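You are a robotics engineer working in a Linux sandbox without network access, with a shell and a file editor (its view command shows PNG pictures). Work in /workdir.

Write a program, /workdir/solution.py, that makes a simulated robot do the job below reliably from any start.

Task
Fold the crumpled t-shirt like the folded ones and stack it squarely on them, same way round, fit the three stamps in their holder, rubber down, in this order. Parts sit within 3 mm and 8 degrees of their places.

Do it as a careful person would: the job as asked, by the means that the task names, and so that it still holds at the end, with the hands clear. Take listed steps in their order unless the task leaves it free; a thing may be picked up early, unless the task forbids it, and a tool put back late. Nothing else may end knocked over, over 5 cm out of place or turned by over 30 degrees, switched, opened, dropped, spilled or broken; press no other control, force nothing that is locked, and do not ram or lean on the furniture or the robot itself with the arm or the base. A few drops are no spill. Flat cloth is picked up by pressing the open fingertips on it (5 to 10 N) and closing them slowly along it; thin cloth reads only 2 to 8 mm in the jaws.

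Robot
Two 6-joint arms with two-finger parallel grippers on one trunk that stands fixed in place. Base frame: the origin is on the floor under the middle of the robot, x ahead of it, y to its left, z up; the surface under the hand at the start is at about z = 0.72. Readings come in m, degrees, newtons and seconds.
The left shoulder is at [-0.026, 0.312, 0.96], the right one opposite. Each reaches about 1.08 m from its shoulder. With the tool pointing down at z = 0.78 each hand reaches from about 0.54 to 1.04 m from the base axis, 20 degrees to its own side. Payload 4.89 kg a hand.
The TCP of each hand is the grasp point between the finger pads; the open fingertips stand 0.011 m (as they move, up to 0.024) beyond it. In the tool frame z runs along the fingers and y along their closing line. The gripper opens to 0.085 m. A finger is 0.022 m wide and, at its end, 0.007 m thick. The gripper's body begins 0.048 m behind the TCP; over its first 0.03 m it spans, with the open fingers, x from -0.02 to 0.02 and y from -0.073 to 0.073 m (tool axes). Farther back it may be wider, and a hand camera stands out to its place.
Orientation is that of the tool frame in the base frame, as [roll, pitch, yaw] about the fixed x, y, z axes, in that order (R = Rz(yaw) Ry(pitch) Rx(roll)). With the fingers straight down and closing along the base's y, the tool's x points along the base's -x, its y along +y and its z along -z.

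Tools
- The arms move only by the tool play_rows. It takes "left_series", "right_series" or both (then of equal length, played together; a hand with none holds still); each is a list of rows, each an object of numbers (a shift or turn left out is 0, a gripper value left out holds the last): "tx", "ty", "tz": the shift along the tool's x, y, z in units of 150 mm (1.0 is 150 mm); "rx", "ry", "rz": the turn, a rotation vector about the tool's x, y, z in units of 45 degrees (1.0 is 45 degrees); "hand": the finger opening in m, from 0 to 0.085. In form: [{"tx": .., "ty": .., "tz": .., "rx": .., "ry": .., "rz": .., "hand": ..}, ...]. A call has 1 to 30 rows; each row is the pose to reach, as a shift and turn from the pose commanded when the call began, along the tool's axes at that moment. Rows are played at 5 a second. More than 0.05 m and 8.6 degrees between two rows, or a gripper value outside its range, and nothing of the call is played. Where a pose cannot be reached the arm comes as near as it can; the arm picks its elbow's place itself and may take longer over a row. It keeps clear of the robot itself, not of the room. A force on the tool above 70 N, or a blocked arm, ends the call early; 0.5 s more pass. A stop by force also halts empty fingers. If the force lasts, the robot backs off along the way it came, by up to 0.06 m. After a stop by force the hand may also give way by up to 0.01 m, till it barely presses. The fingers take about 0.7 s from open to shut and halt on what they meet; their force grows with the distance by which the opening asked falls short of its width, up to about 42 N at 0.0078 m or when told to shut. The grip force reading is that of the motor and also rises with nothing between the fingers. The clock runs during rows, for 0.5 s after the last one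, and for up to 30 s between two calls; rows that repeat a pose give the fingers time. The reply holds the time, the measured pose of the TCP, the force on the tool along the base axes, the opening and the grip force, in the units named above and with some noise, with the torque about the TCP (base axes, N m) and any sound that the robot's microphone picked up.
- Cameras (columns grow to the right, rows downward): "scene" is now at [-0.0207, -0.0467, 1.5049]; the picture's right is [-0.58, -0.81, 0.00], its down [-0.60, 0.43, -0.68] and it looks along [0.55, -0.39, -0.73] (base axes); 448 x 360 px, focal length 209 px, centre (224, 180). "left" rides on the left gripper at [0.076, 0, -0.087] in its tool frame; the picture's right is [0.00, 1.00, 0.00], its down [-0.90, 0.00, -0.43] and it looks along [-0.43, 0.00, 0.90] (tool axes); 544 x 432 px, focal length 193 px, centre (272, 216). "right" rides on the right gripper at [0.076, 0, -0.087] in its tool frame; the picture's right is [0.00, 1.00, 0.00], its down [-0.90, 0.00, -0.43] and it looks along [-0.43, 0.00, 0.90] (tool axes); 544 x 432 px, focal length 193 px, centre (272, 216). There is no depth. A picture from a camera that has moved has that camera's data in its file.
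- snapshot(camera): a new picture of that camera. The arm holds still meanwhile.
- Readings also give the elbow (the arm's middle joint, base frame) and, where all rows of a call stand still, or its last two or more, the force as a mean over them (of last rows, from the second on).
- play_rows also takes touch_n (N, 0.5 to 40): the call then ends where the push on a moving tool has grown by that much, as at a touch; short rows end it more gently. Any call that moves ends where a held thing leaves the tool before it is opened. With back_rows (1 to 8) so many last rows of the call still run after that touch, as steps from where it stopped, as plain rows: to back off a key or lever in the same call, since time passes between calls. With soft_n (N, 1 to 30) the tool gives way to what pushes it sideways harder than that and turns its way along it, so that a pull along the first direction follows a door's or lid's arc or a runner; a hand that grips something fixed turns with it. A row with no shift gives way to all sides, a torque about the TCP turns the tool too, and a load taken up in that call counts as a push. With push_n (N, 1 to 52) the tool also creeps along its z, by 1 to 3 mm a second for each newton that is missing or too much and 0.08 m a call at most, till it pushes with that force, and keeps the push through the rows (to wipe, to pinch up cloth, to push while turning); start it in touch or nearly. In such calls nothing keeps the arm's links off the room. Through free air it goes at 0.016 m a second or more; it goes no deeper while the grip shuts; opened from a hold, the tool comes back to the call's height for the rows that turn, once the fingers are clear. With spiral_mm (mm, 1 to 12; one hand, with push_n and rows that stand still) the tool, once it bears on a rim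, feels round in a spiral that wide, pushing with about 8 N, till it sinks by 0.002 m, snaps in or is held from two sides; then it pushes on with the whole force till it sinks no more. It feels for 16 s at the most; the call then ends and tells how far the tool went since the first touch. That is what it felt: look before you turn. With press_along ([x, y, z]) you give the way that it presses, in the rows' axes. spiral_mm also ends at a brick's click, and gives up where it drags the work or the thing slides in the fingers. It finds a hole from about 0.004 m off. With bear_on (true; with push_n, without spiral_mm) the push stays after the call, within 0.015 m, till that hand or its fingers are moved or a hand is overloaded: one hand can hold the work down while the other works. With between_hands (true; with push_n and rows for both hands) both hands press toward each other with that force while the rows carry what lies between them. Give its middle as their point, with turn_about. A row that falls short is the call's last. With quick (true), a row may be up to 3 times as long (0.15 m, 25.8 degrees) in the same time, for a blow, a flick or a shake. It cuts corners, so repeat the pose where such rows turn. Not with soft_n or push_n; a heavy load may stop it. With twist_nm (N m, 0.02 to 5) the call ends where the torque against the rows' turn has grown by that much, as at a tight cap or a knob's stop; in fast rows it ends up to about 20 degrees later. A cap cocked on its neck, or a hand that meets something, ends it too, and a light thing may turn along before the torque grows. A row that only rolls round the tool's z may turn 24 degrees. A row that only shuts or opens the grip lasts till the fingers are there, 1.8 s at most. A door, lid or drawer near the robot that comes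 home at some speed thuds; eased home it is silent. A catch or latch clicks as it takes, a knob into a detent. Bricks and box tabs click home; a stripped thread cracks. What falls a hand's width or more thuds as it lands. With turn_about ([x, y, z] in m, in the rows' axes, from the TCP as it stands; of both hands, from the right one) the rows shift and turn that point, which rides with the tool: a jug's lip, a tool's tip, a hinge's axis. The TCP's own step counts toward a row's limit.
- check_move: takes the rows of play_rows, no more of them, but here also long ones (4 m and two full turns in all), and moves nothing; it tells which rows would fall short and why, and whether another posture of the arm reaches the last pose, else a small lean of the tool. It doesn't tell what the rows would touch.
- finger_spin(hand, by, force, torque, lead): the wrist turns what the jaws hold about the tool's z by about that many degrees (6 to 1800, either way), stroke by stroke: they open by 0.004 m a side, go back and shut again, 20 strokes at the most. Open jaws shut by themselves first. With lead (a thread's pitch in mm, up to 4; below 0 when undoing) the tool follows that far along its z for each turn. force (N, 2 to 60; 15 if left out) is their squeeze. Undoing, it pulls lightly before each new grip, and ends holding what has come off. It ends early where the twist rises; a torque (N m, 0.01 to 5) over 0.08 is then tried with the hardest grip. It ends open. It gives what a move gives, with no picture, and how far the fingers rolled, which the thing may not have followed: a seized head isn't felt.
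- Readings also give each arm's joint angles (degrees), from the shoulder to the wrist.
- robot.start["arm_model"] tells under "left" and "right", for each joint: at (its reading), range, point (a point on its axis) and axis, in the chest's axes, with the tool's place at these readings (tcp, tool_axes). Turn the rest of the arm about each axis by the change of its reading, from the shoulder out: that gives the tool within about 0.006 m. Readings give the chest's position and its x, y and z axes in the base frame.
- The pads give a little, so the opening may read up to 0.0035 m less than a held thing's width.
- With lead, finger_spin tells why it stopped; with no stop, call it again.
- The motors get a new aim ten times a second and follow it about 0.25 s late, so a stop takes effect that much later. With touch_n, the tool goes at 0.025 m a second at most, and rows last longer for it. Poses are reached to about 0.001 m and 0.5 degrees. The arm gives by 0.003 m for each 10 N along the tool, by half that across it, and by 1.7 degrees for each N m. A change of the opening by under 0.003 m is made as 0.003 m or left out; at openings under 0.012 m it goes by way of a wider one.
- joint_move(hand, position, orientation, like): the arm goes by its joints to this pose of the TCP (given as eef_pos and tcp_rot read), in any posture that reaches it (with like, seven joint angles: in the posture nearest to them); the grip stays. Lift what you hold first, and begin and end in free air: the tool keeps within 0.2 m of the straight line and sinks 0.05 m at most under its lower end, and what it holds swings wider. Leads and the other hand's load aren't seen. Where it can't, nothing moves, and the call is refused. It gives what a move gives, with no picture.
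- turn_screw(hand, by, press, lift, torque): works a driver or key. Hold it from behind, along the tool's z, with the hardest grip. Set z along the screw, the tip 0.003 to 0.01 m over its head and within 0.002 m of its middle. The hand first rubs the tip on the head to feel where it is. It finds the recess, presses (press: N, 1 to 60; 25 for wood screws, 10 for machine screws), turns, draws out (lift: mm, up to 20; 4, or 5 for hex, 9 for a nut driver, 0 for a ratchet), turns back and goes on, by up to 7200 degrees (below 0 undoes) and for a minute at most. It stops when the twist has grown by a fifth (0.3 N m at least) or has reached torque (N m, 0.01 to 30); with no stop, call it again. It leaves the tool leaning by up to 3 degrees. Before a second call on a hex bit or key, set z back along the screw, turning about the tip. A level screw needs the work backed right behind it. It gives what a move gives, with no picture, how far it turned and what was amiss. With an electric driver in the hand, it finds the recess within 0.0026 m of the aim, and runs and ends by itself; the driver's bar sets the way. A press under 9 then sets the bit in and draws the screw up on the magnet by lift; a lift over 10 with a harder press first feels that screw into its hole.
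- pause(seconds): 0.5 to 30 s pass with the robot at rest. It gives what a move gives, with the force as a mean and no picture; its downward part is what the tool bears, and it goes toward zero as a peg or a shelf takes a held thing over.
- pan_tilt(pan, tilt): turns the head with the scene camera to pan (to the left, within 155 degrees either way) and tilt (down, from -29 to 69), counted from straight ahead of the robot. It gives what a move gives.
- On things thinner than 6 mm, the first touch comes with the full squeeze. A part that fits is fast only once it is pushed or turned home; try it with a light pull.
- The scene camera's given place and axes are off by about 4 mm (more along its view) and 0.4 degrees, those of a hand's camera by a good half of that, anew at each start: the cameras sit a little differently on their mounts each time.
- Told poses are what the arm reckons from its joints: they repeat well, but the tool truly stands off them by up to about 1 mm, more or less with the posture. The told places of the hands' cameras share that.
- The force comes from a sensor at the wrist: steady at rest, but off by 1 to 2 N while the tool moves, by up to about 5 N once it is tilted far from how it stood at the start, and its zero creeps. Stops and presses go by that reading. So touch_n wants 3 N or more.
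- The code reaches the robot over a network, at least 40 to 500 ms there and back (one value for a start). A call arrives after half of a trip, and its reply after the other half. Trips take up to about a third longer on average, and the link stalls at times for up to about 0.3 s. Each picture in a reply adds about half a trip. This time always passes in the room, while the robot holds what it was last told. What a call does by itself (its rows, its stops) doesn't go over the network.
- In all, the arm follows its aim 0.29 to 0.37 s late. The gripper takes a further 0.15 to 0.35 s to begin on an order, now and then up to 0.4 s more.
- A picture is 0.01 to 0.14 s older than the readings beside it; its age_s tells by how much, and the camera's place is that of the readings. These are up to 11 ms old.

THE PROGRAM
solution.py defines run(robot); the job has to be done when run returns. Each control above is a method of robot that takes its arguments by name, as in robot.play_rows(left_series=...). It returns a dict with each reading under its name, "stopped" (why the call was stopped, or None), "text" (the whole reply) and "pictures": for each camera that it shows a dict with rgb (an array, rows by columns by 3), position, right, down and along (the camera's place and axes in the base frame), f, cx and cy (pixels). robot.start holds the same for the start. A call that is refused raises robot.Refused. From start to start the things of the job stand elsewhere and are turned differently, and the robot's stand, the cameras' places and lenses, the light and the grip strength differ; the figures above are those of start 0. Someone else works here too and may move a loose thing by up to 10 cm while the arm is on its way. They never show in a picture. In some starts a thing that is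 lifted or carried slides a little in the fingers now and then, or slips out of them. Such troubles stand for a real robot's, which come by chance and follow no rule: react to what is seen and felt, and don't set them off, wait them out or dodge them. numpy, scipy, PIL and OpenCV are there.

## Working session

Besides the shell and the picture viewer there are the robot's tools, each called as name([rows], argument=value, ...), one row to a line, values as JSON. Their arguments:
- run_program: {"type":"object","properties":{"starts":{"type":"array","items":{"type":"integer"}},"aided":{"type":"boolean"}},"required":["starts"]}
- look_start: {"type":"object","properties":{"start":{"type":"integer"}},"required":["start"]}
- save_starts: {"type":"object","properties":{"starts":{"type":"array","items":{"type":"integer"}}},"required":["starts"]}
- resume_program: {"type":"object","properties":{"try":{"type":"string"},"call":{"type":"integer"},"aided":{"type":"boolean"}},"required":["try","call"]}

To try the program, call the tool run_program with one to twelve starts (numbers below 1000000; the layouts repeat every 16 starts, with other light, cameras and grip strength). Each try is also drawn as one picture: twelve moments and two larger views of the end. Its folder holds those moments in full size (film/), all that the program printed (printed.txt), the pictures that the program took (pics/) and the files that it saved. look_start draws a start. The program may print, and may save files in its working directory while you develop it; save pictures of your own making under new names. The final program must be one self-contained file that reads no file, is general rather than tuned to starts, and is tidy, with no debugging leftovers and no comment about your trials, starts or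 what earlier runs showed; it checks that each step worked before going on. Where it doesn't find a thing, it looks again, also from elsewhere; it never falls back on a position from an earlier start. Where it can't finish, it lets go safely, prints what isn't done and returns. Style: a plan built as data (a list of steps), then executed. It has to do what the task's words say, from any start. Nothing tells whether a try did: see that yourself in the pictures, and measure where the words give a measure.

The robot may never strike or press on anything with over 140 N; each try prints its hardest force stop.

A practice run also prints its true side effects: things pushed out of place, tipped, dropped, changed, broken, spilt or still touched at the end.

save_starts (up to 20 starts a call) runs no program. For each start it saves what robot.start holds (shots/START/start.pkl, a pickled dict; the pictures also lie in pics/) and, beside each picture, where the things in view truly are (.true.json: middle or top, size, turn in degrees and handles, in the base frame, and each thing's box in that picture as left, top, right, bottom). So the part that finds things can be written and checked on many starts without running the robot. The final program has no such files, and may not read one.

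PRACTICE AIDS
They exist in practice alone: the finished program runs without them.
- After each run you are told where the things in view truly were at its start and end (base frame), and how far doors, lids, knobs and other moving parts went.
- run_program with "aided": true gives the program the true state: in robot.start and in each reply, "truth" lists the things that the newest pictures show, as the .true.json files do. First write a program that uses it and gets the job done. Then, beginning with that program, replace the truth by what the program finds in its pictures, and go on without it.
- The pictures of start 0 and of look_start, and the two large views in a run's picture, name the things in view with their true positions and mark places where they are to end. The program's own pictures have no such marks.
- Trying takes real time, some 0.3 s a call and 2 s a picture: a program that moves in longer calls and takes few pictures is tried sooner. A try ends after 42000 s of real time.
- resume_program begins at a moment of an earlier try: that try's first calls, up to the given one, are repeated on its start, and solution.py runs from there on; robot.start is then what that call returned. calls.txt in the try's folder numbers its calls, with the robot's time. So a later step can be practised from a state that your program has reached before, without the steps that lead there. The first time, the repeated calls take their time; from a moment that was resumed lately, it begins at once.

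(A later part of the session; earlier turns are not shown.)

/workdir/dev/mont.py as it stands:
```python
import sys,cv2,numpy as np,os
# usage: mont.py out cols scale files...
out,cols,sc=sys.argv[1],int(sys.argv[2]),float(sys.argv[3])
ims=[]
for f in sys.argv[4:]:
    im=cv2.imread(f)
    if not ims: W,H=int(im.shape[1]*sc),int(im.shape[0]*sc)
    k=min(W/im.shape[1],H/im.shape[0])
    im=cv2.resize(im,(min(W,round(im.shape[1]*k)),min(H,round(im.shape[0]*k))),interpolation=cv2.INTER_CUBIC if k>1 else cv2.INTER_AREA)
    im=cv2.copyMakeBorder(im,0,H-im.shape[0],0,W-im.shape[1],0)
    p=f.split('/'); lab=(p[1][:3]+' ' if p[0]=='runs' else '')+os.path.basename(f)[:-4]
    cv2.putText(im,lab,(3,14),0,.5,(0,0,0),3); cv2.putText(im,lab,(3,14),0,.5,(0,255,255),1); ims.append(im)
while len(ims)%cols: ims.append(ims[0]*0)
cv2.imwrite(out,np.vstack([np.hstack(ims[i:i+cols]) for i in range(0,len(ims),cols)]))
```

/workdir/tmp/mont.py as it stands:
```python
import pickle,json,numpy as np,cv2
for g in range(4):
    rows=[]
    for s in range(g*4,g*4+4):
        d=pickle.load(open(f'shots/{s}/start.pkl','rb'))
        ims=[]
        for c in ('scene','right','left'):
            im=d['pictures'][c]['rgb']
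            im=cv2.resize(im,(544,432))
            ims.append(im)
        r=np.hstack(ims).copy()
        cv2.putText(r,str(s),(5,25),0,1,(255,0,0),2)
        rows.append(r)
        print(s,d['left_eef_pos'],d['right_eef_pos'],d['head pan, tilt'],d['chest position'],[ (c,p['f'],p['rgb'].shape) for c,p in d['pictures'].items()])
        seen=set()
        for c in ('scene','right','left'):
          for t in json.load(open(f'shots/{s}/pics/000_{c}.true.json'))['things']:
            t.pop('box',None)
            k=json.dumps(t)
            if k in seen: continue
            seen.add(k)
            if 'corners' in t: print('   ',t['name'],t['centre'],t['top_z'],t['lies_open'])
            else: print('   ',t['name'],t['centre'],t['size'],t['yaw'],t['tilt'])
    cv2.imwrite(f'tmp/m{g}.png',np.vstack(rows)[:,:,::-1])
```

run_program(starts=[1,2,9,12,13,14], aided=true)

```text
start 1: the program ran to its end; ended at 64 s after 32 calls; force stops 0; side effects: none; picture: runs/007_start1/film.png
truly, at the start (base frame, m): blue t-shirt middle [0.362, -0.058, 0.755], its own corners (two of the hem, then the upper outer ends) [[0.321, -0.079, 0.723], [0.362, -0.072, 0.721], [0.43, -0.11, 0.721], [0.308, 0.031, 0.721]], the middle of its top edge [0.407, -0.027, 0.727], 21% lying open; square stamp middle [0.479, 0.431, 0.736], turned 176.0 degrees; round stamp middle [0.515, 0.659, 0.736], turned -97.0 degrees; oblong stamp middle [0.515, 0.524, 0.736], turned 156.0 degrees; folded blue t-shirt middle [0.333, 0.603, 0.751], turned -89.0 degrees; folded blue t-shirt middle [0.344, 0.596, 0.73], turned -91.0 degrees; gift crate leaflet middle [0.641, -0.33, 0.853], turned 90.0 degrees; short divider middle [0.83, -0.175, 0.751], turned 180.0 degrees
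truly, at the end (base frame, m): blue t-shirt middle [0.484, 0.089, 0.724], its own corners (two of the hem, then the upper outer ends) [[0.44, -0.165, 0.733], [0.234, 0.025, 0.729], [0.433, 0.242, 0.721], [0.723, 0.01, 0.734]], the middle of its top edge [0.622, 0.236, 0.722], 93% lying open; square stamp middle [0.479, 0.431, 0.736], turned 176.0 degrees; round stamp middle [0.515, 0.659, 0.736], turned -97.0 degrees; oblong stamp middle [0.515, 0.524, 0.736], turned 156.0 degrees; gift crate leaflet middle [0.641, -0.33, 0.853], turned 90.0 degrees

start 2: the program ran to its end; ended at 157 s after 76 calls; force stops 0; side effects: none; picture: runs/007_start2/film.png
truly, at the start (base frame, m): blue t-shirt middle [0.385, -0.039, 0.755], its own corners (two of the hem, then the upper outer ends) [[0.339, -0.042, 0.723], [0.379, -0.051, 0.721], [0.426, -0.114, 0.721], [0.372, 0.064, 0.721]], the middle of its top edge [0.439, -0.029, 0.726], 21% lying open; square stamp middle [0.56, 0.57, 0.736], turned -78.0 degrees; round stamp middle [0.568, 0.74, 0.736], turned -101.0 degrees; oblong stamp middle [0.68, 0.457, 0.736], turned 18.0 degrees; gift crate leaflet middle [0.691, -0.28, 0.853], turned 90.0 degrees; folded blue t-shirt middle [0.382, 0.668, 0.751], turned -86.0 degrees
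truly, at the end (base frame, m): blue t-shirt middle [0.356, 0.674, 0.782], its own corners (two of the hem, then the upper outer ends) [[0.452, 0.703, 0.793], [0.465, 0.647, 0.776], [0.36, 0.716, 0.795], [0.328, 0.691, 0.771]], the middle of its top edge [0.462, 0.671, 0.79], 23% lying open; square stamp middle [0.56, 0.57, 0.736], turned -78.0 degrees; round stamp middle [0.568, 0.74, 0.736], turned -101.0 degrees; oblong stamp middle [0.68, 0.457, 0.736], turned 18.0 degrees; folded blue t-shirt middle [0.382, 0.668, 0.751], turned -86.0 degrees; folded blue t-shirt middle [0.395, 0.663, 0.73], turned -89.0 degrees

start 9: the program ran to its end; ended at 108 s after 57 calls; force stops 0; side effects: none; picture: runs/007_start9/film.png
truly, at the start (base frame, m): blue t-shirt middle [0.364, -0.062, 0.755], its own corners (two of the hem, then the upper outer ends) [[0.318, -0.063, 0.723], [0.358, -0.074, 0.721], [0.402, -0.139, 0.721], [0.355, 0.042, 0.721]], the middle of its top edge [0.418, -0.053, 0.726], 21% lying open; square stamp middle [0.424, 0.517, 0.736], turned -64.0 degrees; round stamp middle [0.523, 0.738, 0.736], turned -113.0 degrees; oblong stamp middle [0.55, 0.418, 0.736], turned 35.0 degrees; folded blue t-shirt middle [0.333, 0.703, 0.751], turned -89.0 degrees; gift crate leaflet middle [0.641, -0.23, 0.853], turned 90.0 degrees
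truly, at the end (base frame, m): blue t-shirt middle [0.481, 0.166, 0.726], its own corners (two of the hem, then the upper outer ends) [[0.457, -0.066, 0.722], [0.257, 0.143, 0.731], [0.419, 0.405, 0.721], [0.662, 0.101, 0.721]], the middle of its top edge [0.633, 0.289, 0.722], 87% lying open; square stamp middle [0.424, 0.517, 0.736], turned -64.0 degrees; round stamp middle [0.523, 0.738, 0.736], turned -113.0 degrees; oblong stamp middle [0.55, 0.418, 0.736], turned 35.0 degrees; folded blue t-shirt middle [0.333, 0.703, 0.751], turned -89.0 degrees; folded blue t-shirt middle [0.344, 0.696, 0.73], turned -91.0 degrees

start 12: the program ran to its end; ended at 84 s after 46 calls; force stops 0; side effects: none; picture: runs/007_start12/film.png
truly, at the start (base frame, m): blue t-shirt middle [0.462, -0.009, 0.755], its own corners (two of the hem, then the upper outer ends) [[0.416, -0.017, 0.723], [0.458, -0.021, 0.721], [0.512, -0.078, 0.721], [0.436, 0.092, 0.721]], the middle of its top edge [0.514, 0.009, 0.727], 20% lying open; square stamp middle [0.504, 0.436, 0.736], turned 160.0 degrees; round stamp middle [0.575, 0.737, 0.736], turned -90.0 degrees; oblong stamp middle [0.585, 0.549, 0.736], turned 137.0 degrees; folded blue t-shirt middle [0.383, 0.653, 0.751], turned -89.0 degrees; folded blue t-shirt middle [0.394, 0.646, 0.73], turned -91.0 degrees; gift crate leaflet middle [0.691, -0.28, 0.853], turned 90.0 degrees
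truly, at the end (base frame, m): blue t-shirt middle [0.489, 0.082, 0.728], its own corners (two of the hem, then the upper outer ends) [[0.638, 0.248, 0.721], [0.71, -0.035, 0.726], [0.376, -0.029, 0.736], [0.373, 0.199, 0.721]], the middle of its top edge [0.426, 0.089, 0.726], 72% lying open; square stamp middle [0.504, 0.436, 0.736], turned 160.0 degrees; round stamp middle [0.575, 0.737, 0.736], turned -90.0 degrees; oblong stamp middle [0.585, 0.549, 0.736], turned 137.0 degrees

start 13: the program ran to its end; ended at 68 s after 34 calls; force stops 0; side effects: none; picture: runs/007_start13/film.png
truly, at the start (base frame, m): blue t-shirt middle [0.355, -0.019, 0.755], its own corners (two of the hem, then the upper outer ends) [[0.311, -0.006, 0.723], [0.346, -0.028, 0.721], [0.369, -0.103, 0.721], [0.377, 0.083, 0.721]], the middle of its top edge [0.41, -0.026, 0.727], 21% lying open; square stamp middle [0.584, 0.48, 0.736], turned -152.0 degrees; round stamp middle [0.522, 0.744, 0.736], turned -80.0 degrees; oblong stamp middle [0.47, 0.445, 0.736], turned -130.0 degrees; folded blue t-shirt middle [0.333, 0.703, 0.751], turned -89.0 degrees; gift crate leaflet middle [0.641, -0.23, 0.853], turned 90.0 degrees; short divider middle [0.83, -0.075, 0.751], turned 180.0 degrees; short divider middle [0.83, -0.135, 0.751], turned 180.0 degrees
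truly, at the end (base frame, m): blue t-shirt middle [0.458, 0.139, 0.727], its own corners (two of the hem, then the upper outer ends) [[0.47, 0.364, 0.728], [0.674, 0.143, 0.73], [0.655, 0.136, 0.742], [0.195, 0.116, 0.727]], the middle of its top edge [0.431, 0.004, 0.724], 68% lying open; square stamp middle [0.584, 0.48, 0.736], turned -152.0 degrees; round stamp middle [0.522, 0.744, 0.736], turned -80.0 degrees; oblong stamp middle [0.47, 0.445, 0.736], turned -130.0 degrees

start 14: the program ran to its end; ended at 28 s after 12 calls; force stops 0; side effects: pt tee is still touched; picture: runs/007_start14/film.png
truly, at the start (base frame, m): blue t-shirt middle [0.41, -0.075, 0.755], its own corners (two of the hem, then the upper outer ends) [[0.364, -0.077, 0.723], [0.404, -0.087, 0.721], [0.45, -0.151, 0.721], [0.398, 0.028, 0.721]], the middle of its top edge [0.464, -0.065, 0.726], 21% lying open; square stamp middle [0.532, 0.336, 0.736], turned -26.0 degrees; round stamp middle [0.512, 0.667, 0.736], turned -88.0 degrees; oblong stamp middle [0.52, 0.607, 0.736], turned 100.0 degrees; folded blue t-shirt middle [0.33, 0.577, 0.751], turned -86.0 degrees; folded blue t-shirt middle [0.344, 0.572, 0.73], turned -89.0 degrees; gift crate leaflet middle [0.641, -0.33, 0.853], turned 90.0 degrees
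truly, at the end (base frame, m): blue t-shirt middle [0.358, 0.016, 0.739], its own corners (two of the hem, then the upper outer ends) [[0.383, 0.082, 0.722], [0.258, -0.173, 0.722], [0.393, -0.173, 0.721], [0.38, 0.25, 0.773]], the middle of its top edge [0.408, 0.033, 0.722], 40% lying open; folded blue t-shirt middle [0.344, 0.572, 0.73], turned -89.0 degrees; folded blue t-shirt middle [0.33, 0.577, 0.751], turned -86.0 degrees; gift crate leaflet middle [0.641, -0.33, 0.853], turned 90.0 degrees
```

```bash
cd /workdir; for s in 1 9 12 13 14; do echo == $s; grep -vE " snap |^flat" runs/007_start$s/log.txt | grep -E "push_n|touch_n|Setback|Error|^  +\[|REFUS|^lay|^hold|^spread" | sed 's/hand out of reach, approached as far as the arm can//g; s/: the force on the tool changed by as much as was asked; the//' | cut -c1-200; done; python3 dev/mont.py tmp/a.png 6 .6 $(ls runs/007_start2/s*.png)
```

```text
== 1
6 go left=4 push_n=6 real 213 t 16.5  l [0.3164, 0.0178, 0.7467] F[-0.4, 0.9, 4.9] g0.0039/10.1
13 go right=4 push_n=6 real 118 t 29.9  r [0.3811, -0.1771, 0.7475] F[0.9, 1.4, 5.9] g0.0039/30.9
16 go left=12 right=12 touch_n=3 real 131 t 34.9 stopped in row 5 (right hand)  l [0.4407, 0.3401, 1.1298] F[0.0, -2.6, -0.1] g0.0039/10.2 r [0.4403, -0.1176, 1.1291] F[-0.2, 2.1, -0.6] g0.0039/30.5
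spread [  0.579   0.02  -40.   ] 0.04131161997269331 0.03329151 0.04588579696061732
hold [-0.425  0.125] True [  0.781  -0.061 -11.103]
lay [ 0.599  0.244 50.   ] 0.001998459173178416 -0.002107798363037029
24 go left=4 right=4 push_n=6 real 57 t 51.3  l [0.4014, 0.1363, 0.7456] F[2.3, -1.0, 7.7] g0.0031/30.9 r [0.3524, -0.1026, 0.746] F[1.5, 0.2, 7.9] g0.0031/30.9
      ['right : row 3 (row 3: the arm would meet the other arm; short by 0.007 m and 1.0 degrees)']
    raise Setback(f"a move ended early ({reply['stopped'] or 'out of reach'})")
<run_path>.Setback: a move ended early (out of reach)
== 9
6 go left=8 push_n=6 real 313 t 16.1  l [0.36, 0.009, 0.7472] F[-0.6, 1.2, 5.7] g0.0024/9.5
13 go right=8 push_n=6 real 167 t 30.1  r [0.3366, -0.0723, 0.7483] F[0.7, 0.9, 4.2] g0.0052/4.5
16 go left=12 right=12 touch_n=3 real 88 t 34.7 stopped in row 5 (right hand)  l [0.4412, 0.4336, 1.1294] F[0.4, -1.1, 0.0] g0.0024/9.7 r [0.4397, -0.0142, 1.13] F[0.0, 1.8, 0.3] g0.0052/4.7
spread [  0.579   0.1   -40.   ] 0.03940091238496365 0.018703958 0.04449716688423783
hold [-0.425  0.125] True [  0.643   0.025 -40.986]
lay [ 0.549  0.265 60.   ] 0.007566846816884758 -0.006133143739377968
24 go left=8 right=8 push_n=6 real 105 t 52.7  l [0.4274, 0.3783, 0.7465] F[0.5, -0.7, 5.9] g0.0044/16.3 r [0.2614, 0.187, 0.7461] F[-1.0, 0.7, 5.6] g0.0072/6.0
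hold [-0.425  0.125] False [ 0.576  0.27  56.199]
lay [ 0.646  0.297 40.   ] 0.016116193736724564 0.009617807774789325
36 go left=8 right=8 push_n=6 real 175 t 74.6  l [0.2517, 0.0108, 0.7478] F[-0.1, -1.9, 8.1] g0.0036/27.5 r [0.4602, -0.1322, 0.7464] F[0.6, -0.7, 5.3] g0.004/9.6
hold [-0.425  0.125] False [ 0.645  0.317 42.99 ]
lay [ 0.646  0.297 40.   ] 0.03162687274174611 0.009617807774789325
48 go left=8 right=8 push_n=6 real 78 t 95.3  l [0.2714, 0.1369, 0.7477] F[-0.7, -1.2, 6.8] g0.0064/6.8 r [0.4379, -0.0487, 0.7464] F[-0.3, -1.4, 6.2] g0.0064/5.3
== 12
6 go left=4 push_n=6 real 81 t 10.6  l [0.4393, 0.0868, 0.7465] F[0.5, -1.0, 6.8] g0.0043/19.8
13 go right=4 push_n=6 real 160 t 28.8  r [0.2891, -0.1126, 0.7473] F[0.8, 0.3, 5.9] g0.007/5.9
16 go left=11 right=11 touch_n=3 real 119 t 34.1 stopped in row 7 (left hand) c l [0.4903, 0.41, 1.1299] F[-0.2, -2.0, -0.7] g0.0043/20.1 r [0.4899, -0.0897, 1.129] F[0.1, 1.9, -0.4] g0.0066/5.4
spread [  0.582  -0.024 -20.   ] 0.03284206268501546 0.026093556 0.03572611433037275
hold [-0.425  0.125] True [ 0.807  0.059 31.018]
lay [ 0.589  0.265 60.   ] -0.013328278960549386 0.005720733137829912
24 go left=4 right=4 push_n=6 real 173 t 50.8  l [0.3832, -0.0639, 0.7468] F[-0.6, -0.8, 5.6] g0.0043/19.9 r [0.506, -0.2668, 0.7471] F[1.6, 0.6, 4.9] g0.0043/20.4
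hold [-0.041  0.122] True [  0.651  -0.07  -32.26 ]
lay [   0.297    0.028 -160.   ] -0.004040969046330719 0.02064363661197072
36 go left=4 right=4 push_n=6 real 288 t 70.8  l [0.6819, 0.0548, 0.7467] F[-0.6, -1.7, 6.5] g0.0023/19.7 r [0.5539, -0.1512, 0.7484] F[-1.2, 1.9, 5.8] g0.0039/19.5
hold [-0.425  0.125] False [   0.278    0.042 -170.352]
lay [   0.297    0.108 -160.   ] -0.07780874532866235 0.02132654921848851
      ['left : row 6 (row 6: the arm would meet the other arm; short by 0.068 m and 10.0 degrees)', 'right : row 6 (row 6: the arm would meet the other arm; short by 0.015 m and 5.0 degrees)']
    raise Setback(f"a move ended early ({reply['stopped'] or 'out of reach'})")
<run_path>.Setback: a move ended early (out of reach)
== 13
6 go left=8 push_n=6 real 92 t 12.5  l [0.3737, 0.0595, 0.7457] F[-0.1, -0.7, 4.1] g0.0047/20.9
13 go right=8 push_n=6 real 70 t 27.3  r [0.2868, -0.034, 0.7493] F[-1.0, -1.1, 4.1] g0.0025/21.1
16 go left=13 right=13 touch_n=3 real 121 t 33.1 stopped in row 6 (right hand)  l [0.4403, 0.432, 1.13] F[-0.2, -2.8, -0.5] g0.0047/20.6 r [0.4403, -0.0106, 1.1296] F[-1.4, 3.4, -0.6] g0.0025/20.6
spread [  0.318   0.224 160.   ] 0.03260425871583554 0.011163572 0.036546657117336
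hold [-0.425  0.125] False [  0.121   0.335 139.199]
lay [   0.254   -0.017 -140.   ] -0.018380870248068584 -0.021706697340972077
24 go left=8 right=8 push_n=6 real 121 t 50.8  l [0.5134, 0.1698, 0.7458] F[0.3, -0.7, 5.1] g0.0025/20.4 r [0.3304, -0.0205, 0.7469] F[-2.8, 2.0, 8.6] g0.0047/5.6
hold [-0.425  0.125] False [   0.27    -0.038 -136.666]
lay [   0.254   -0.017 -140.   ] -0.07800933410256129 -0.021706697340972077
      ['left : row 5 (row 5: the arm would meet the other arm; short by 0.003 m and 0.0 degrees)']
    raise Setback(f"a move ended early ({reply['stopped'] or 'out of reach'})")
<run_path>.Setback: a move ended early (out of reach)
== 14
6 go left=4 push_n=6 real 183 t 16.3  l [0.3988, 0.0216, 0.7455] F[-1.2, 1.2, 6.2] g0.0044/8.0
      ["right : row 2 (row 2: the arm would meet the robot's body; short by 0.018 m and 0.0 degrees)"]
    raise Setback(f"a move ended early ({reply['stopped'] or 'out of reach'})")
<run_path>.Setback: a move ended early (out of reach)
```

View /workdir/tmp/a.png

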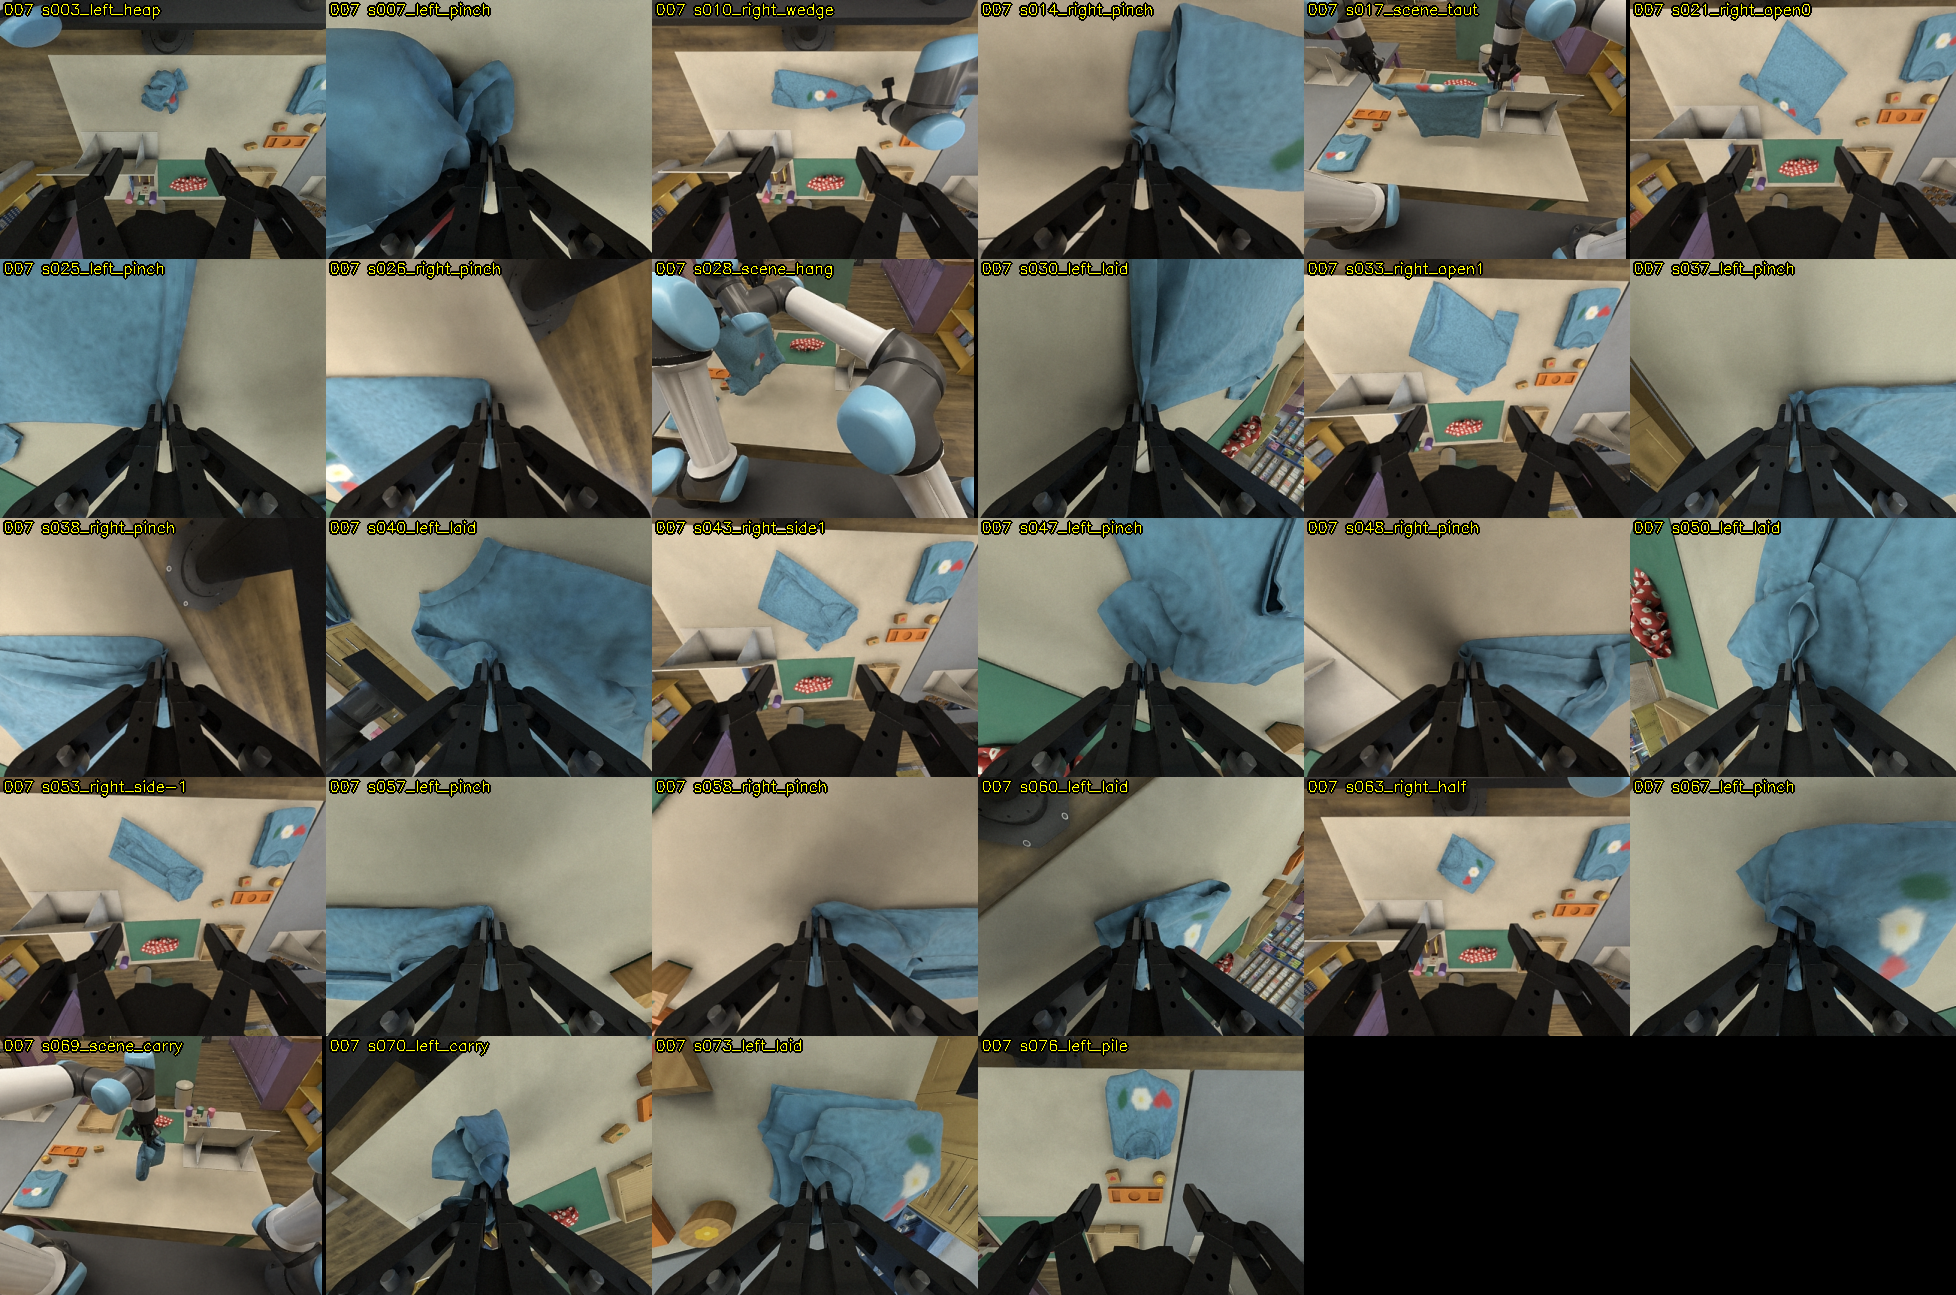

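```bash
cd /workdir && ls && ls runs src dev && wc -l src/*.py dev/*.py
```

```text
dev
pics
runs
shots
solution.py
src
start0
tmp
dev:
dbg.py
e1.py
e2.py
e3.py
e4.py
e5.py
lib0.py
mock.py
mont.py
vw.py

runs:
003_start1
004_start0
004_start1
004_start10
004_start11
004_start2
004_start3
004_start4
004_start5
004_start6
004_start7
004_start8
004_start9
005_start1
005_start11
005_start12
005_start14
005_start2
005_start8
006_start0
006_start1
006_start2
007_start1
007_start12
007_start13
007_start14
007_start2
007_start9

src:
a_base.py
b_see.py
c_shirt.py
d_plan.py
  282 src/a_base.py
   72 src/b_see.py
   67 src/c_shirt.py
   87 src/d_plan.py
   36 dev/dbg.py
   18 dev/e1.py
    9 dev/e2.py
   40 dev/e3.py
   28 dev/e4.py
  163 dev/e5.py
   76 dev/lib0.py
   38 dev/mock.py
   14 dev/mont.py
   20 dev/vw.py
  950 total
```

```bash
cd /workdir && cat src/a_base.py src/b_see.py
```

```text
import itertools
from collections import namedtuple

import cv2
import numpy as np
from scipy import ndimage
from scipy.optimize import least_squares
from scipy.spatial import cKDTree
from scipy.spatial.transform import Rotation

HANDS = ("left", "right")
TABLE_Z = 0.72
OPEN = 0.085


class Setback(Exception):
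    """An action did not work out; the scene has to be looked at anew."""


class Unfinished(Exception):
    """A step of the plan cannot be completed."""


# ---------------------------------------------------------------- geometry

def vec(*numbers):
    return np.array(numbers, float)


def norm(v):
    return np.linalg.norm(v, axis=-1)


def unit(v):
    v = np.asarray(v, float)
    return v / np.maximum(norm(v), 1e-9)[..., None]


def heading(degrees):
    angle = np.radians(degrees)
    return np.stack([np.cos(angle), np.sin(angle)], -1)


def bearing(v):
    v = np.asarray(v)
    return np.degrees(np.arctan2(v[..., 1], v[..., 0]))


def wrap(degrees, period=360.0):
    return (degrees + period / 2) % period - period / 2


def turned(points, degrees):
    points = np.asarray(points, float)
    c, s = np.cos(np.radians(degrees)), np.sin(np.radians(degrees))
    x, y = points[..., 0], points[..., 1]
    return np.stack([c * x - s * y, s * x + c * y], -1)


def placed(points, place):
    """Points of a flat thing's own frame in the base frame; place is (x, y, degrees)."""
    place = np.asarray(place, float)
    return turned(points, place[..., 2]) + place[..., :2]


def unplaced(points, place):
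    return turned(np.asarray(points) - place[:2], -place[2])


def other(hand):
    return HANDS[hand == "left"]


# ---------------------------------------------------------------- the arms' build
# A pose is (x, y, z, yaw, lean x, lean y). At yaw 0 the fingers close along the base's y;
# the lean, in degrees, is the way in which they point off the vertical.

SIDE = {"left": 1.0, "right": -1.0}
ARM_FOOT = {hand: vec(0.06, 0.42 * SIDE[hand]) for hand in HANDS}
SHOULDER_Z, UPPER_ARM, FOREARM = 0.96, 0.425, 0.392
WRIST_ASIDE, WRIST_AHEAD, TOOL_LENGTH = 0.134, 0.1, 0.242
STRETCH_LIMIT = 0.80
STRETCH_LEAST = 0.165
ROLL_LIMIT = 160.0


def pose(xy, z, yaw=0.0, lean=(0.0, 0.0)):
    xy, lean = np.asarray(xy, float), np.asarray(lean, float)
    return np.stack(np.broadcast_arrays(xy[..., 0], xy[..., 1], z, yaw, lean[..., 0], lean[..., 1]), -1)


def raised(p, by):
    return p + vec(0, 0, by, 0, 0, 0)


def tool_axes(p):
    tilt = Rotation.from_rotvec([p[5], -p[4], 0], degrees=True)
    return (tilt * Rotation.from_euler("z", p[3], degrees=True)).as_matrix() @ np.diag([-1.0, 1.0, -1.0])


def pointing(p):
    tilt = np.radians(norm(p[..., 4:]))[..., None]
    return np.concatenate([unit(p[..., 4:]) * np.sin(tilt), -np.cos(tilt)], -1)


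def fingertip(gap):
    """How far the fingertips stand beyond the TCP at this opening."""
    return 0.011 + 0.94 * (np.sqrt(0.05715 ** 2 - (gap / 2 - 0.005) ** 2) - 0.0431)


Posture = namedtuple("Posture", "stretch swing joints")


def posture(hand, p):
    """How far the arm is stretched and swung at poses p, and its joints from the TCP to the elbow."""
    along = pointing(p)
    wrist = p[..., :3] - TOOL_LENGTH * along
    out = wrist[..., :2] - ARM_FOOT[hand]
    swing = bearing(out) + SIDE[hand] * np.degrees(np.arcsin(WRIST_ASIDE / np.maximum(norm(out), WRIST_ASIDE)))
    level = np.zeros(np.shape(swing) + (1,))
    aside = np.concatenate([heading(swing - 90 * SIDE[hand]), level], -1)
    knuckle = wrist - WRIST_AHEAD * SIDE[hand] * unit(np.cross(aside, along))
    forearm_end = knuckle - WRIST_ASIDE * aside
    shoulder = np.append(ARM_FOOT[hand], SHOULDER_Z)
    stretch = norm(forearm_end - shoulder)
    line = unit(forearm_end - shoulder)
    ahead = np.minimum((stretch ** 2 + UPPER_ARM ** 2 - FOREARM ** 2) / (2 * stretch), UPPER_ARM)[..., None]
    elbow = shoulder + ahead * line + np.sqrt(UPPER_ARM ** 2 - ahead ** 2) * SIDE[hand] * np.cross(aside, line)
    return Posture(stretch, swing, np.stack([p[..., :3], wrist, knuckle, forearm_end, elbow], -2))


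def within_reach(hand, p):
    """The poses p, leaning outwards as far as it takes to reach them."""
    p = np.array(p, float)
    outwards = unit(p[..., :2] - ARM_FOOT[hand])
    for _ in range(20):
        short = (posture(hand, p).stretch > STRETCH_LIMIT - 0.01) & (np.sum(p[..., 4:] * outwards, -1) < 55)
        if not np.any(short):
            break
        p[..., 4:] += 5.0 * outwards * short[..., None]
    return p


def roll(hand, p):
    """The last joint's turn from the middle of its range."""
    return p[..., 3] - posture(hand, p).swing


def arm_balls(hand, p):
    """Middles and radii of balls that cover the gripper, its camera and the arm up to the elbow."""
    joints = posture(hand, p).joints
    spots = [(0, 0.0, 0.02), (0, 0.3, 0.05), (0, 0.6, 0.05), (0, 1.0, 0.06), (1, 1.0, 0.06), (2, 0.5, 0.06),
             (2, 1.0, 0.06), (3, 0.25, 0.055), (3, 0.5, 0.055), (3, 0.75, 0.06), (3, 1.0, 0.08)]
    middles = [joints[..., i, :] * (1 - t) + joints[..., i + 1, :] * t for i, t, _ in spots]
    along = pointing(p)
    back = np.concatenate([-heading(p[..., 3]), np.zeros(p.shape[:-1] + (1,))], -1)
    back = unit(back - along * np.sum(back * along, -1, keepdims=True))
    middles.append(p[..., :3] - 0.095 * along + 0.076 * back)
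    return np.stack(middles, -2), vec(*[radius for _, _, radius in spots], 0.035)


def arms_apart(left, right):
    (a, ra), (b, rb) = arm_balls("left", left), arm_balls("right", right)
    return (norm(a[..., :, None, :] - b[..., None, :, :]) - ra[:, None] - rb).min((-1, -2))


# ---------------------------------------------------------------- moving

ROW_TIME = 0.2
FAST, BRISK, GENTLE, CREEP = 0.55, 0.35, 0.2, 0.06

Leg = namedtuple("Leg", "poses speed gaps", defaults=(FAST, {}))


def grip_leg(hands, gap):
    return Leg({}, gaps={hand: gap for hand in hands})


class Arms:
    """Plays legs of motion, given as poses in the base frame, and keeps the newest readings."""

    def __init__(self, robot):
        self.robot = robot
        self.readings = robot.start

    def call(self, control, **arguments):
        try:
            reply = getattr(self.robot, control)(**arguments)
        except self.robot.Refused as refusal:
            raise Setback(f"{control} was refused: {refusal}") from refusal
        if "left_eef_pos" in reply:
            self.readings = reply
        return reply

    def snapshot(self, camera):
        return self.call("snapshot", camera=camera)["pictures"][camera]

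    def gap(self, hand):
        return self.readings[hand + "_finger_gap"]

    def force(self, hand):
        return vec(*self.readings[hand + "_contact_force"])

    def pose(self, hand):
        position = self.readings[hand + "_eef_pos"]
        axes = Rotation.from_euler("xyz", self.readings[hand + "_tcp_rot"], degrees=True).as_matrix()
        lean = unit(axes[:2, 2]) * np.degrees(np.arctan2(norm(axes[:2, 2]), -axes[2, 2]))
        upright = Rotation.from_rotvec([-lean[1], lean[0], 0], degrees=True).as_matrix() @ axes
        p = pose(position[:2], position[2], bearing(-upright[:2, 0]), lean)
        p[3] += wrap(roll(hand, p)) - roll(hand, p)
        return p

    def aim(self, hand):
        """The pose that the hand is told to hold: where it is, plus what the arm gives under a push."""
        push = self.force(hand)[2]
        return raised(self.pose(hand), -0.0003 * push if push > 3 else 0.0)

    def rows(self, legs, quick):
        """The legs as rows for each hand; motion eases in and out wherever the hands rest."""
        hands = [hand for hand in HANDS if any(hand in leg.poses or hand in leg.gaps for leg in legs)]
        first = np.array([self.aim(hand) for hand in hands])
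        here, stations = first, []
        for moving, group in itertools.groupby(legs, lambda leg: bool(leg.poses)):
            group = list(group)
            if not moving:
                stations += [(here, leg.gaps) for leg in group]
                continue
            knots, times = [here], [0.0]
            for leg in group:
                here = np.array([leg.poses.get(hand, p) for hand, p in zip(hands, here)])
                change = here - knots[-1]
                turn = (abs(change[:, 3]) + norm(change[:, 4:])).max() / (110.0 if quick else 40.0)
                times.append(times[-1] + max(norm(change[:, :3]).max() / leg.speed, turn, 1e-3))
                knots.append(here)
            paces = np.ones(int(np.ceil(times[-1] / ROW_TIME + 1.1)))
            paces[0], paces[-1] = 0.55, 0.35
            for time in np.cumsum(paces) / paces.sum() * times[-1]:
                i = min(np.searchsorted(times, time), len(group)) - 1
                share = (time - times[i]) / (times[i + 1] - times[i])
                gaps = {hand: gap for leg in group[:i + 1] for hand, gap in leg.gaps.items()}
                stations.append((knots[i] + share * (knots[i + 1] - knots[i]), gaps))
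        series = {}
        for k, hand in enumerate(hands):
            axes = tool_axes(first[k])
            series[hand + "_series"] = []
            for poses, gaps in stations:
                shift = axes.T @ (poses[k, :3] - first[k, :3]) / 0.15
                turn = Rotation.from_matrix(axes.T @ tool_axes(poses[k])).as_rotvec(degrees=True) / 45
                row = dict(zip(("tx", "ty", "tz", "rx", "ry", "rz"), np.round([*shift, *turn], 6).tolist()))
                if hand in gaps:
                    row["hand"] = float(gaps[hand])
                series[hand + "_series"].append(row)
        return series

    def play(self, *legs, **options):
        """Plays the legs in one call where they fit into one, and returns the last reply."""
        series = self.rows(legs, quick=not options)
        count = len(next(iter(series.values())))
        if count > 30:
            if len(legs) == 1:
                halfway = {hand: (self.pose(hand) + p) / 2 for hand, p in legs[0].poses.items()}
                legs = (legs[0]._replace(poses=halfway), legs[0])
            reply = self.play(*legs[:len(legs) // 2], **options)
            return reply if cut_short(reply) else self.play(*legs[len(legs) // 2:], **options)
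        if not options and any(long_rows(rows) for rows in series.values()):
            options = {"quick": True}
        return self.call("play_rows", **series, **options)

    def move(self, *legs):
        reply = self.play(*legs)
        if cut_short(reply):
            raise Setback(f"a move ended early ({reply['stopped'] or 'out of reach'})")


def long_rows(rows):
    steps = np.diff([[0.0] * 6] + [list(row.values())[:6] for row in rows], axis=0)
    return norm(steps[:, :3]).max() * 0.15 > 0.049 or norm(steps[:, 3:]).max() * 45 > 8.4


def cut_short(reply):
    return bool(reply["stopped"]) or "out of reach" in reply["text"]


# ---------------------------------------------------------------- seeing

class Grid:
    """A square-celled map of the table's plane: rows run along x, columns along y."""

    def __init__(self, low, high, cell):
        self.low, self.cell = np.asarray(low, float), cell
        axes = [np.arange(a, b, cell) for a, b in zip(low, high)]
        self.points = np.stack(np.meshgrid(*axes, indexing="ij"), -1)

    def read(self, values, points, outside=0.0):
        index = np.moveaxis((np.asarray(points) - self.low) / self.cell, -1, 0)
        found = ndimage.map_coordinates(np.asarray(values, np.float32), index.reshape(2, -1), order=1, cval=outside)
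        return found.reshape(index.shape[1:])

    def depth(self, mask):
        """Distance to the mask's border: positive inside, negative outside."""
        inside, outside = (cv2.distanceTransform(m.astype(np.uint8), cv2.DIST_L2, 5) for m in (mask, ~mask))
        return (np.minimum(inside, 1e4) - np.minimum(outside, 1e4) + np.where(mask, -0.5, 0.5)) * self.cell

    def grown(self, mask, by):
        return self.depth(mask) > -by

    def outline(self, mask, spacing=0.004):
        contours, _ = cv2.findContours(mask.astype(np.uint8), cv2.RETR_EXTERNAL, cv2.CHAIN_APPROX_NONE)
        ring = max(contours, key=cv2.contourArea)[:, 0, ::-1] * self.cell + self.low
        points, normals = resampled(ndimage.gaussian_filter1d(ring, 1.0, axis=0, mode="wrap"), spacing)
        return points + normals * self.cell / 2, normals


def resampled(ring, spacing):
    """Evenly spaced points round a closed line, anticlockwise, and their outward normals."""
    following = np.roll(ring, -1, axis=0)
    if np.sum(ring[:, 0] * following[:, 1] - ring[:, 1] * following[:, 0]) < 0:
        ring = ring[::-1]
    ring = np.vstack([ring, ring[:1]])
    run = np.append(0, np.cumsum(norm(np.diff(ring, axis=0))))
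    at = np.linspace(0, run[-1], max(8, int(run[-1] / spacing)), endpoint=False)
    points = np.stack([np.interp(at, run, ring[:, k]) for k in (0, 1)], -1)
    return points, turned(unit(np.roll(points, -1, axis=0) - np.roll(points, 1, axis=0)), -90)


def project(picture, xy, z):
    offset = np.concatenate([xy, np.broadcast_to(z, xy.shape[:-1])[..., None]], -1) - picture["position"]
    depth = np.maximum(offset @ picture["along"], 1e-4)
    return (picture["cx"] - 0.5 + picture["f"] * (offset @ picture["right"]) / depth,
            picture["cy"] - 0.5 + picture["f"] * (offset @ picture["down"]) / depth)


def from_above(picture, grid, z, gap=None):
    """The picture laid on the level z, and where it shows that level. A hand's gap masks its fingers."""
    u, v = project(picture, grid.points, z)
    rows, columns = picture["rgb"].shape[:2]
    seen = (u > 1) & (v > 1) & (u < columns - 2) & (v < rows - 2)
    if gap is not None:
        aside, below = abs(u - picture["cx"]) / picture["f"], (v - picture["cy"]) / picture["f"]
        finger = 4.0 * gap - 0.05
        seen &= ~((below > 0.05) & (aside > finger) & (aside < finger + 0.37))
        seen &= ~((below > 0.31) & (aside > finger)) & (below < 0.62)
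    rgb = cv2.remap(np.asarray(picture["rgb"], np.float32), u.astype(np.float32), v.astype(np.float32), cv2.INTER_CUBIC)
    return np.clip(rgb, 1, 255), seen


def largest(mask):
    labels, count = ndimage.label(mask)
    return labels == 1 + np.argmax(np.bincount(labels.ravel())[1:]) if count else mask


def blueness(rgb):
    return (rgb[..., 2] - rgb[..., 0]) / (rgb[..., 2] + rgb[..., 0] + 10)
```

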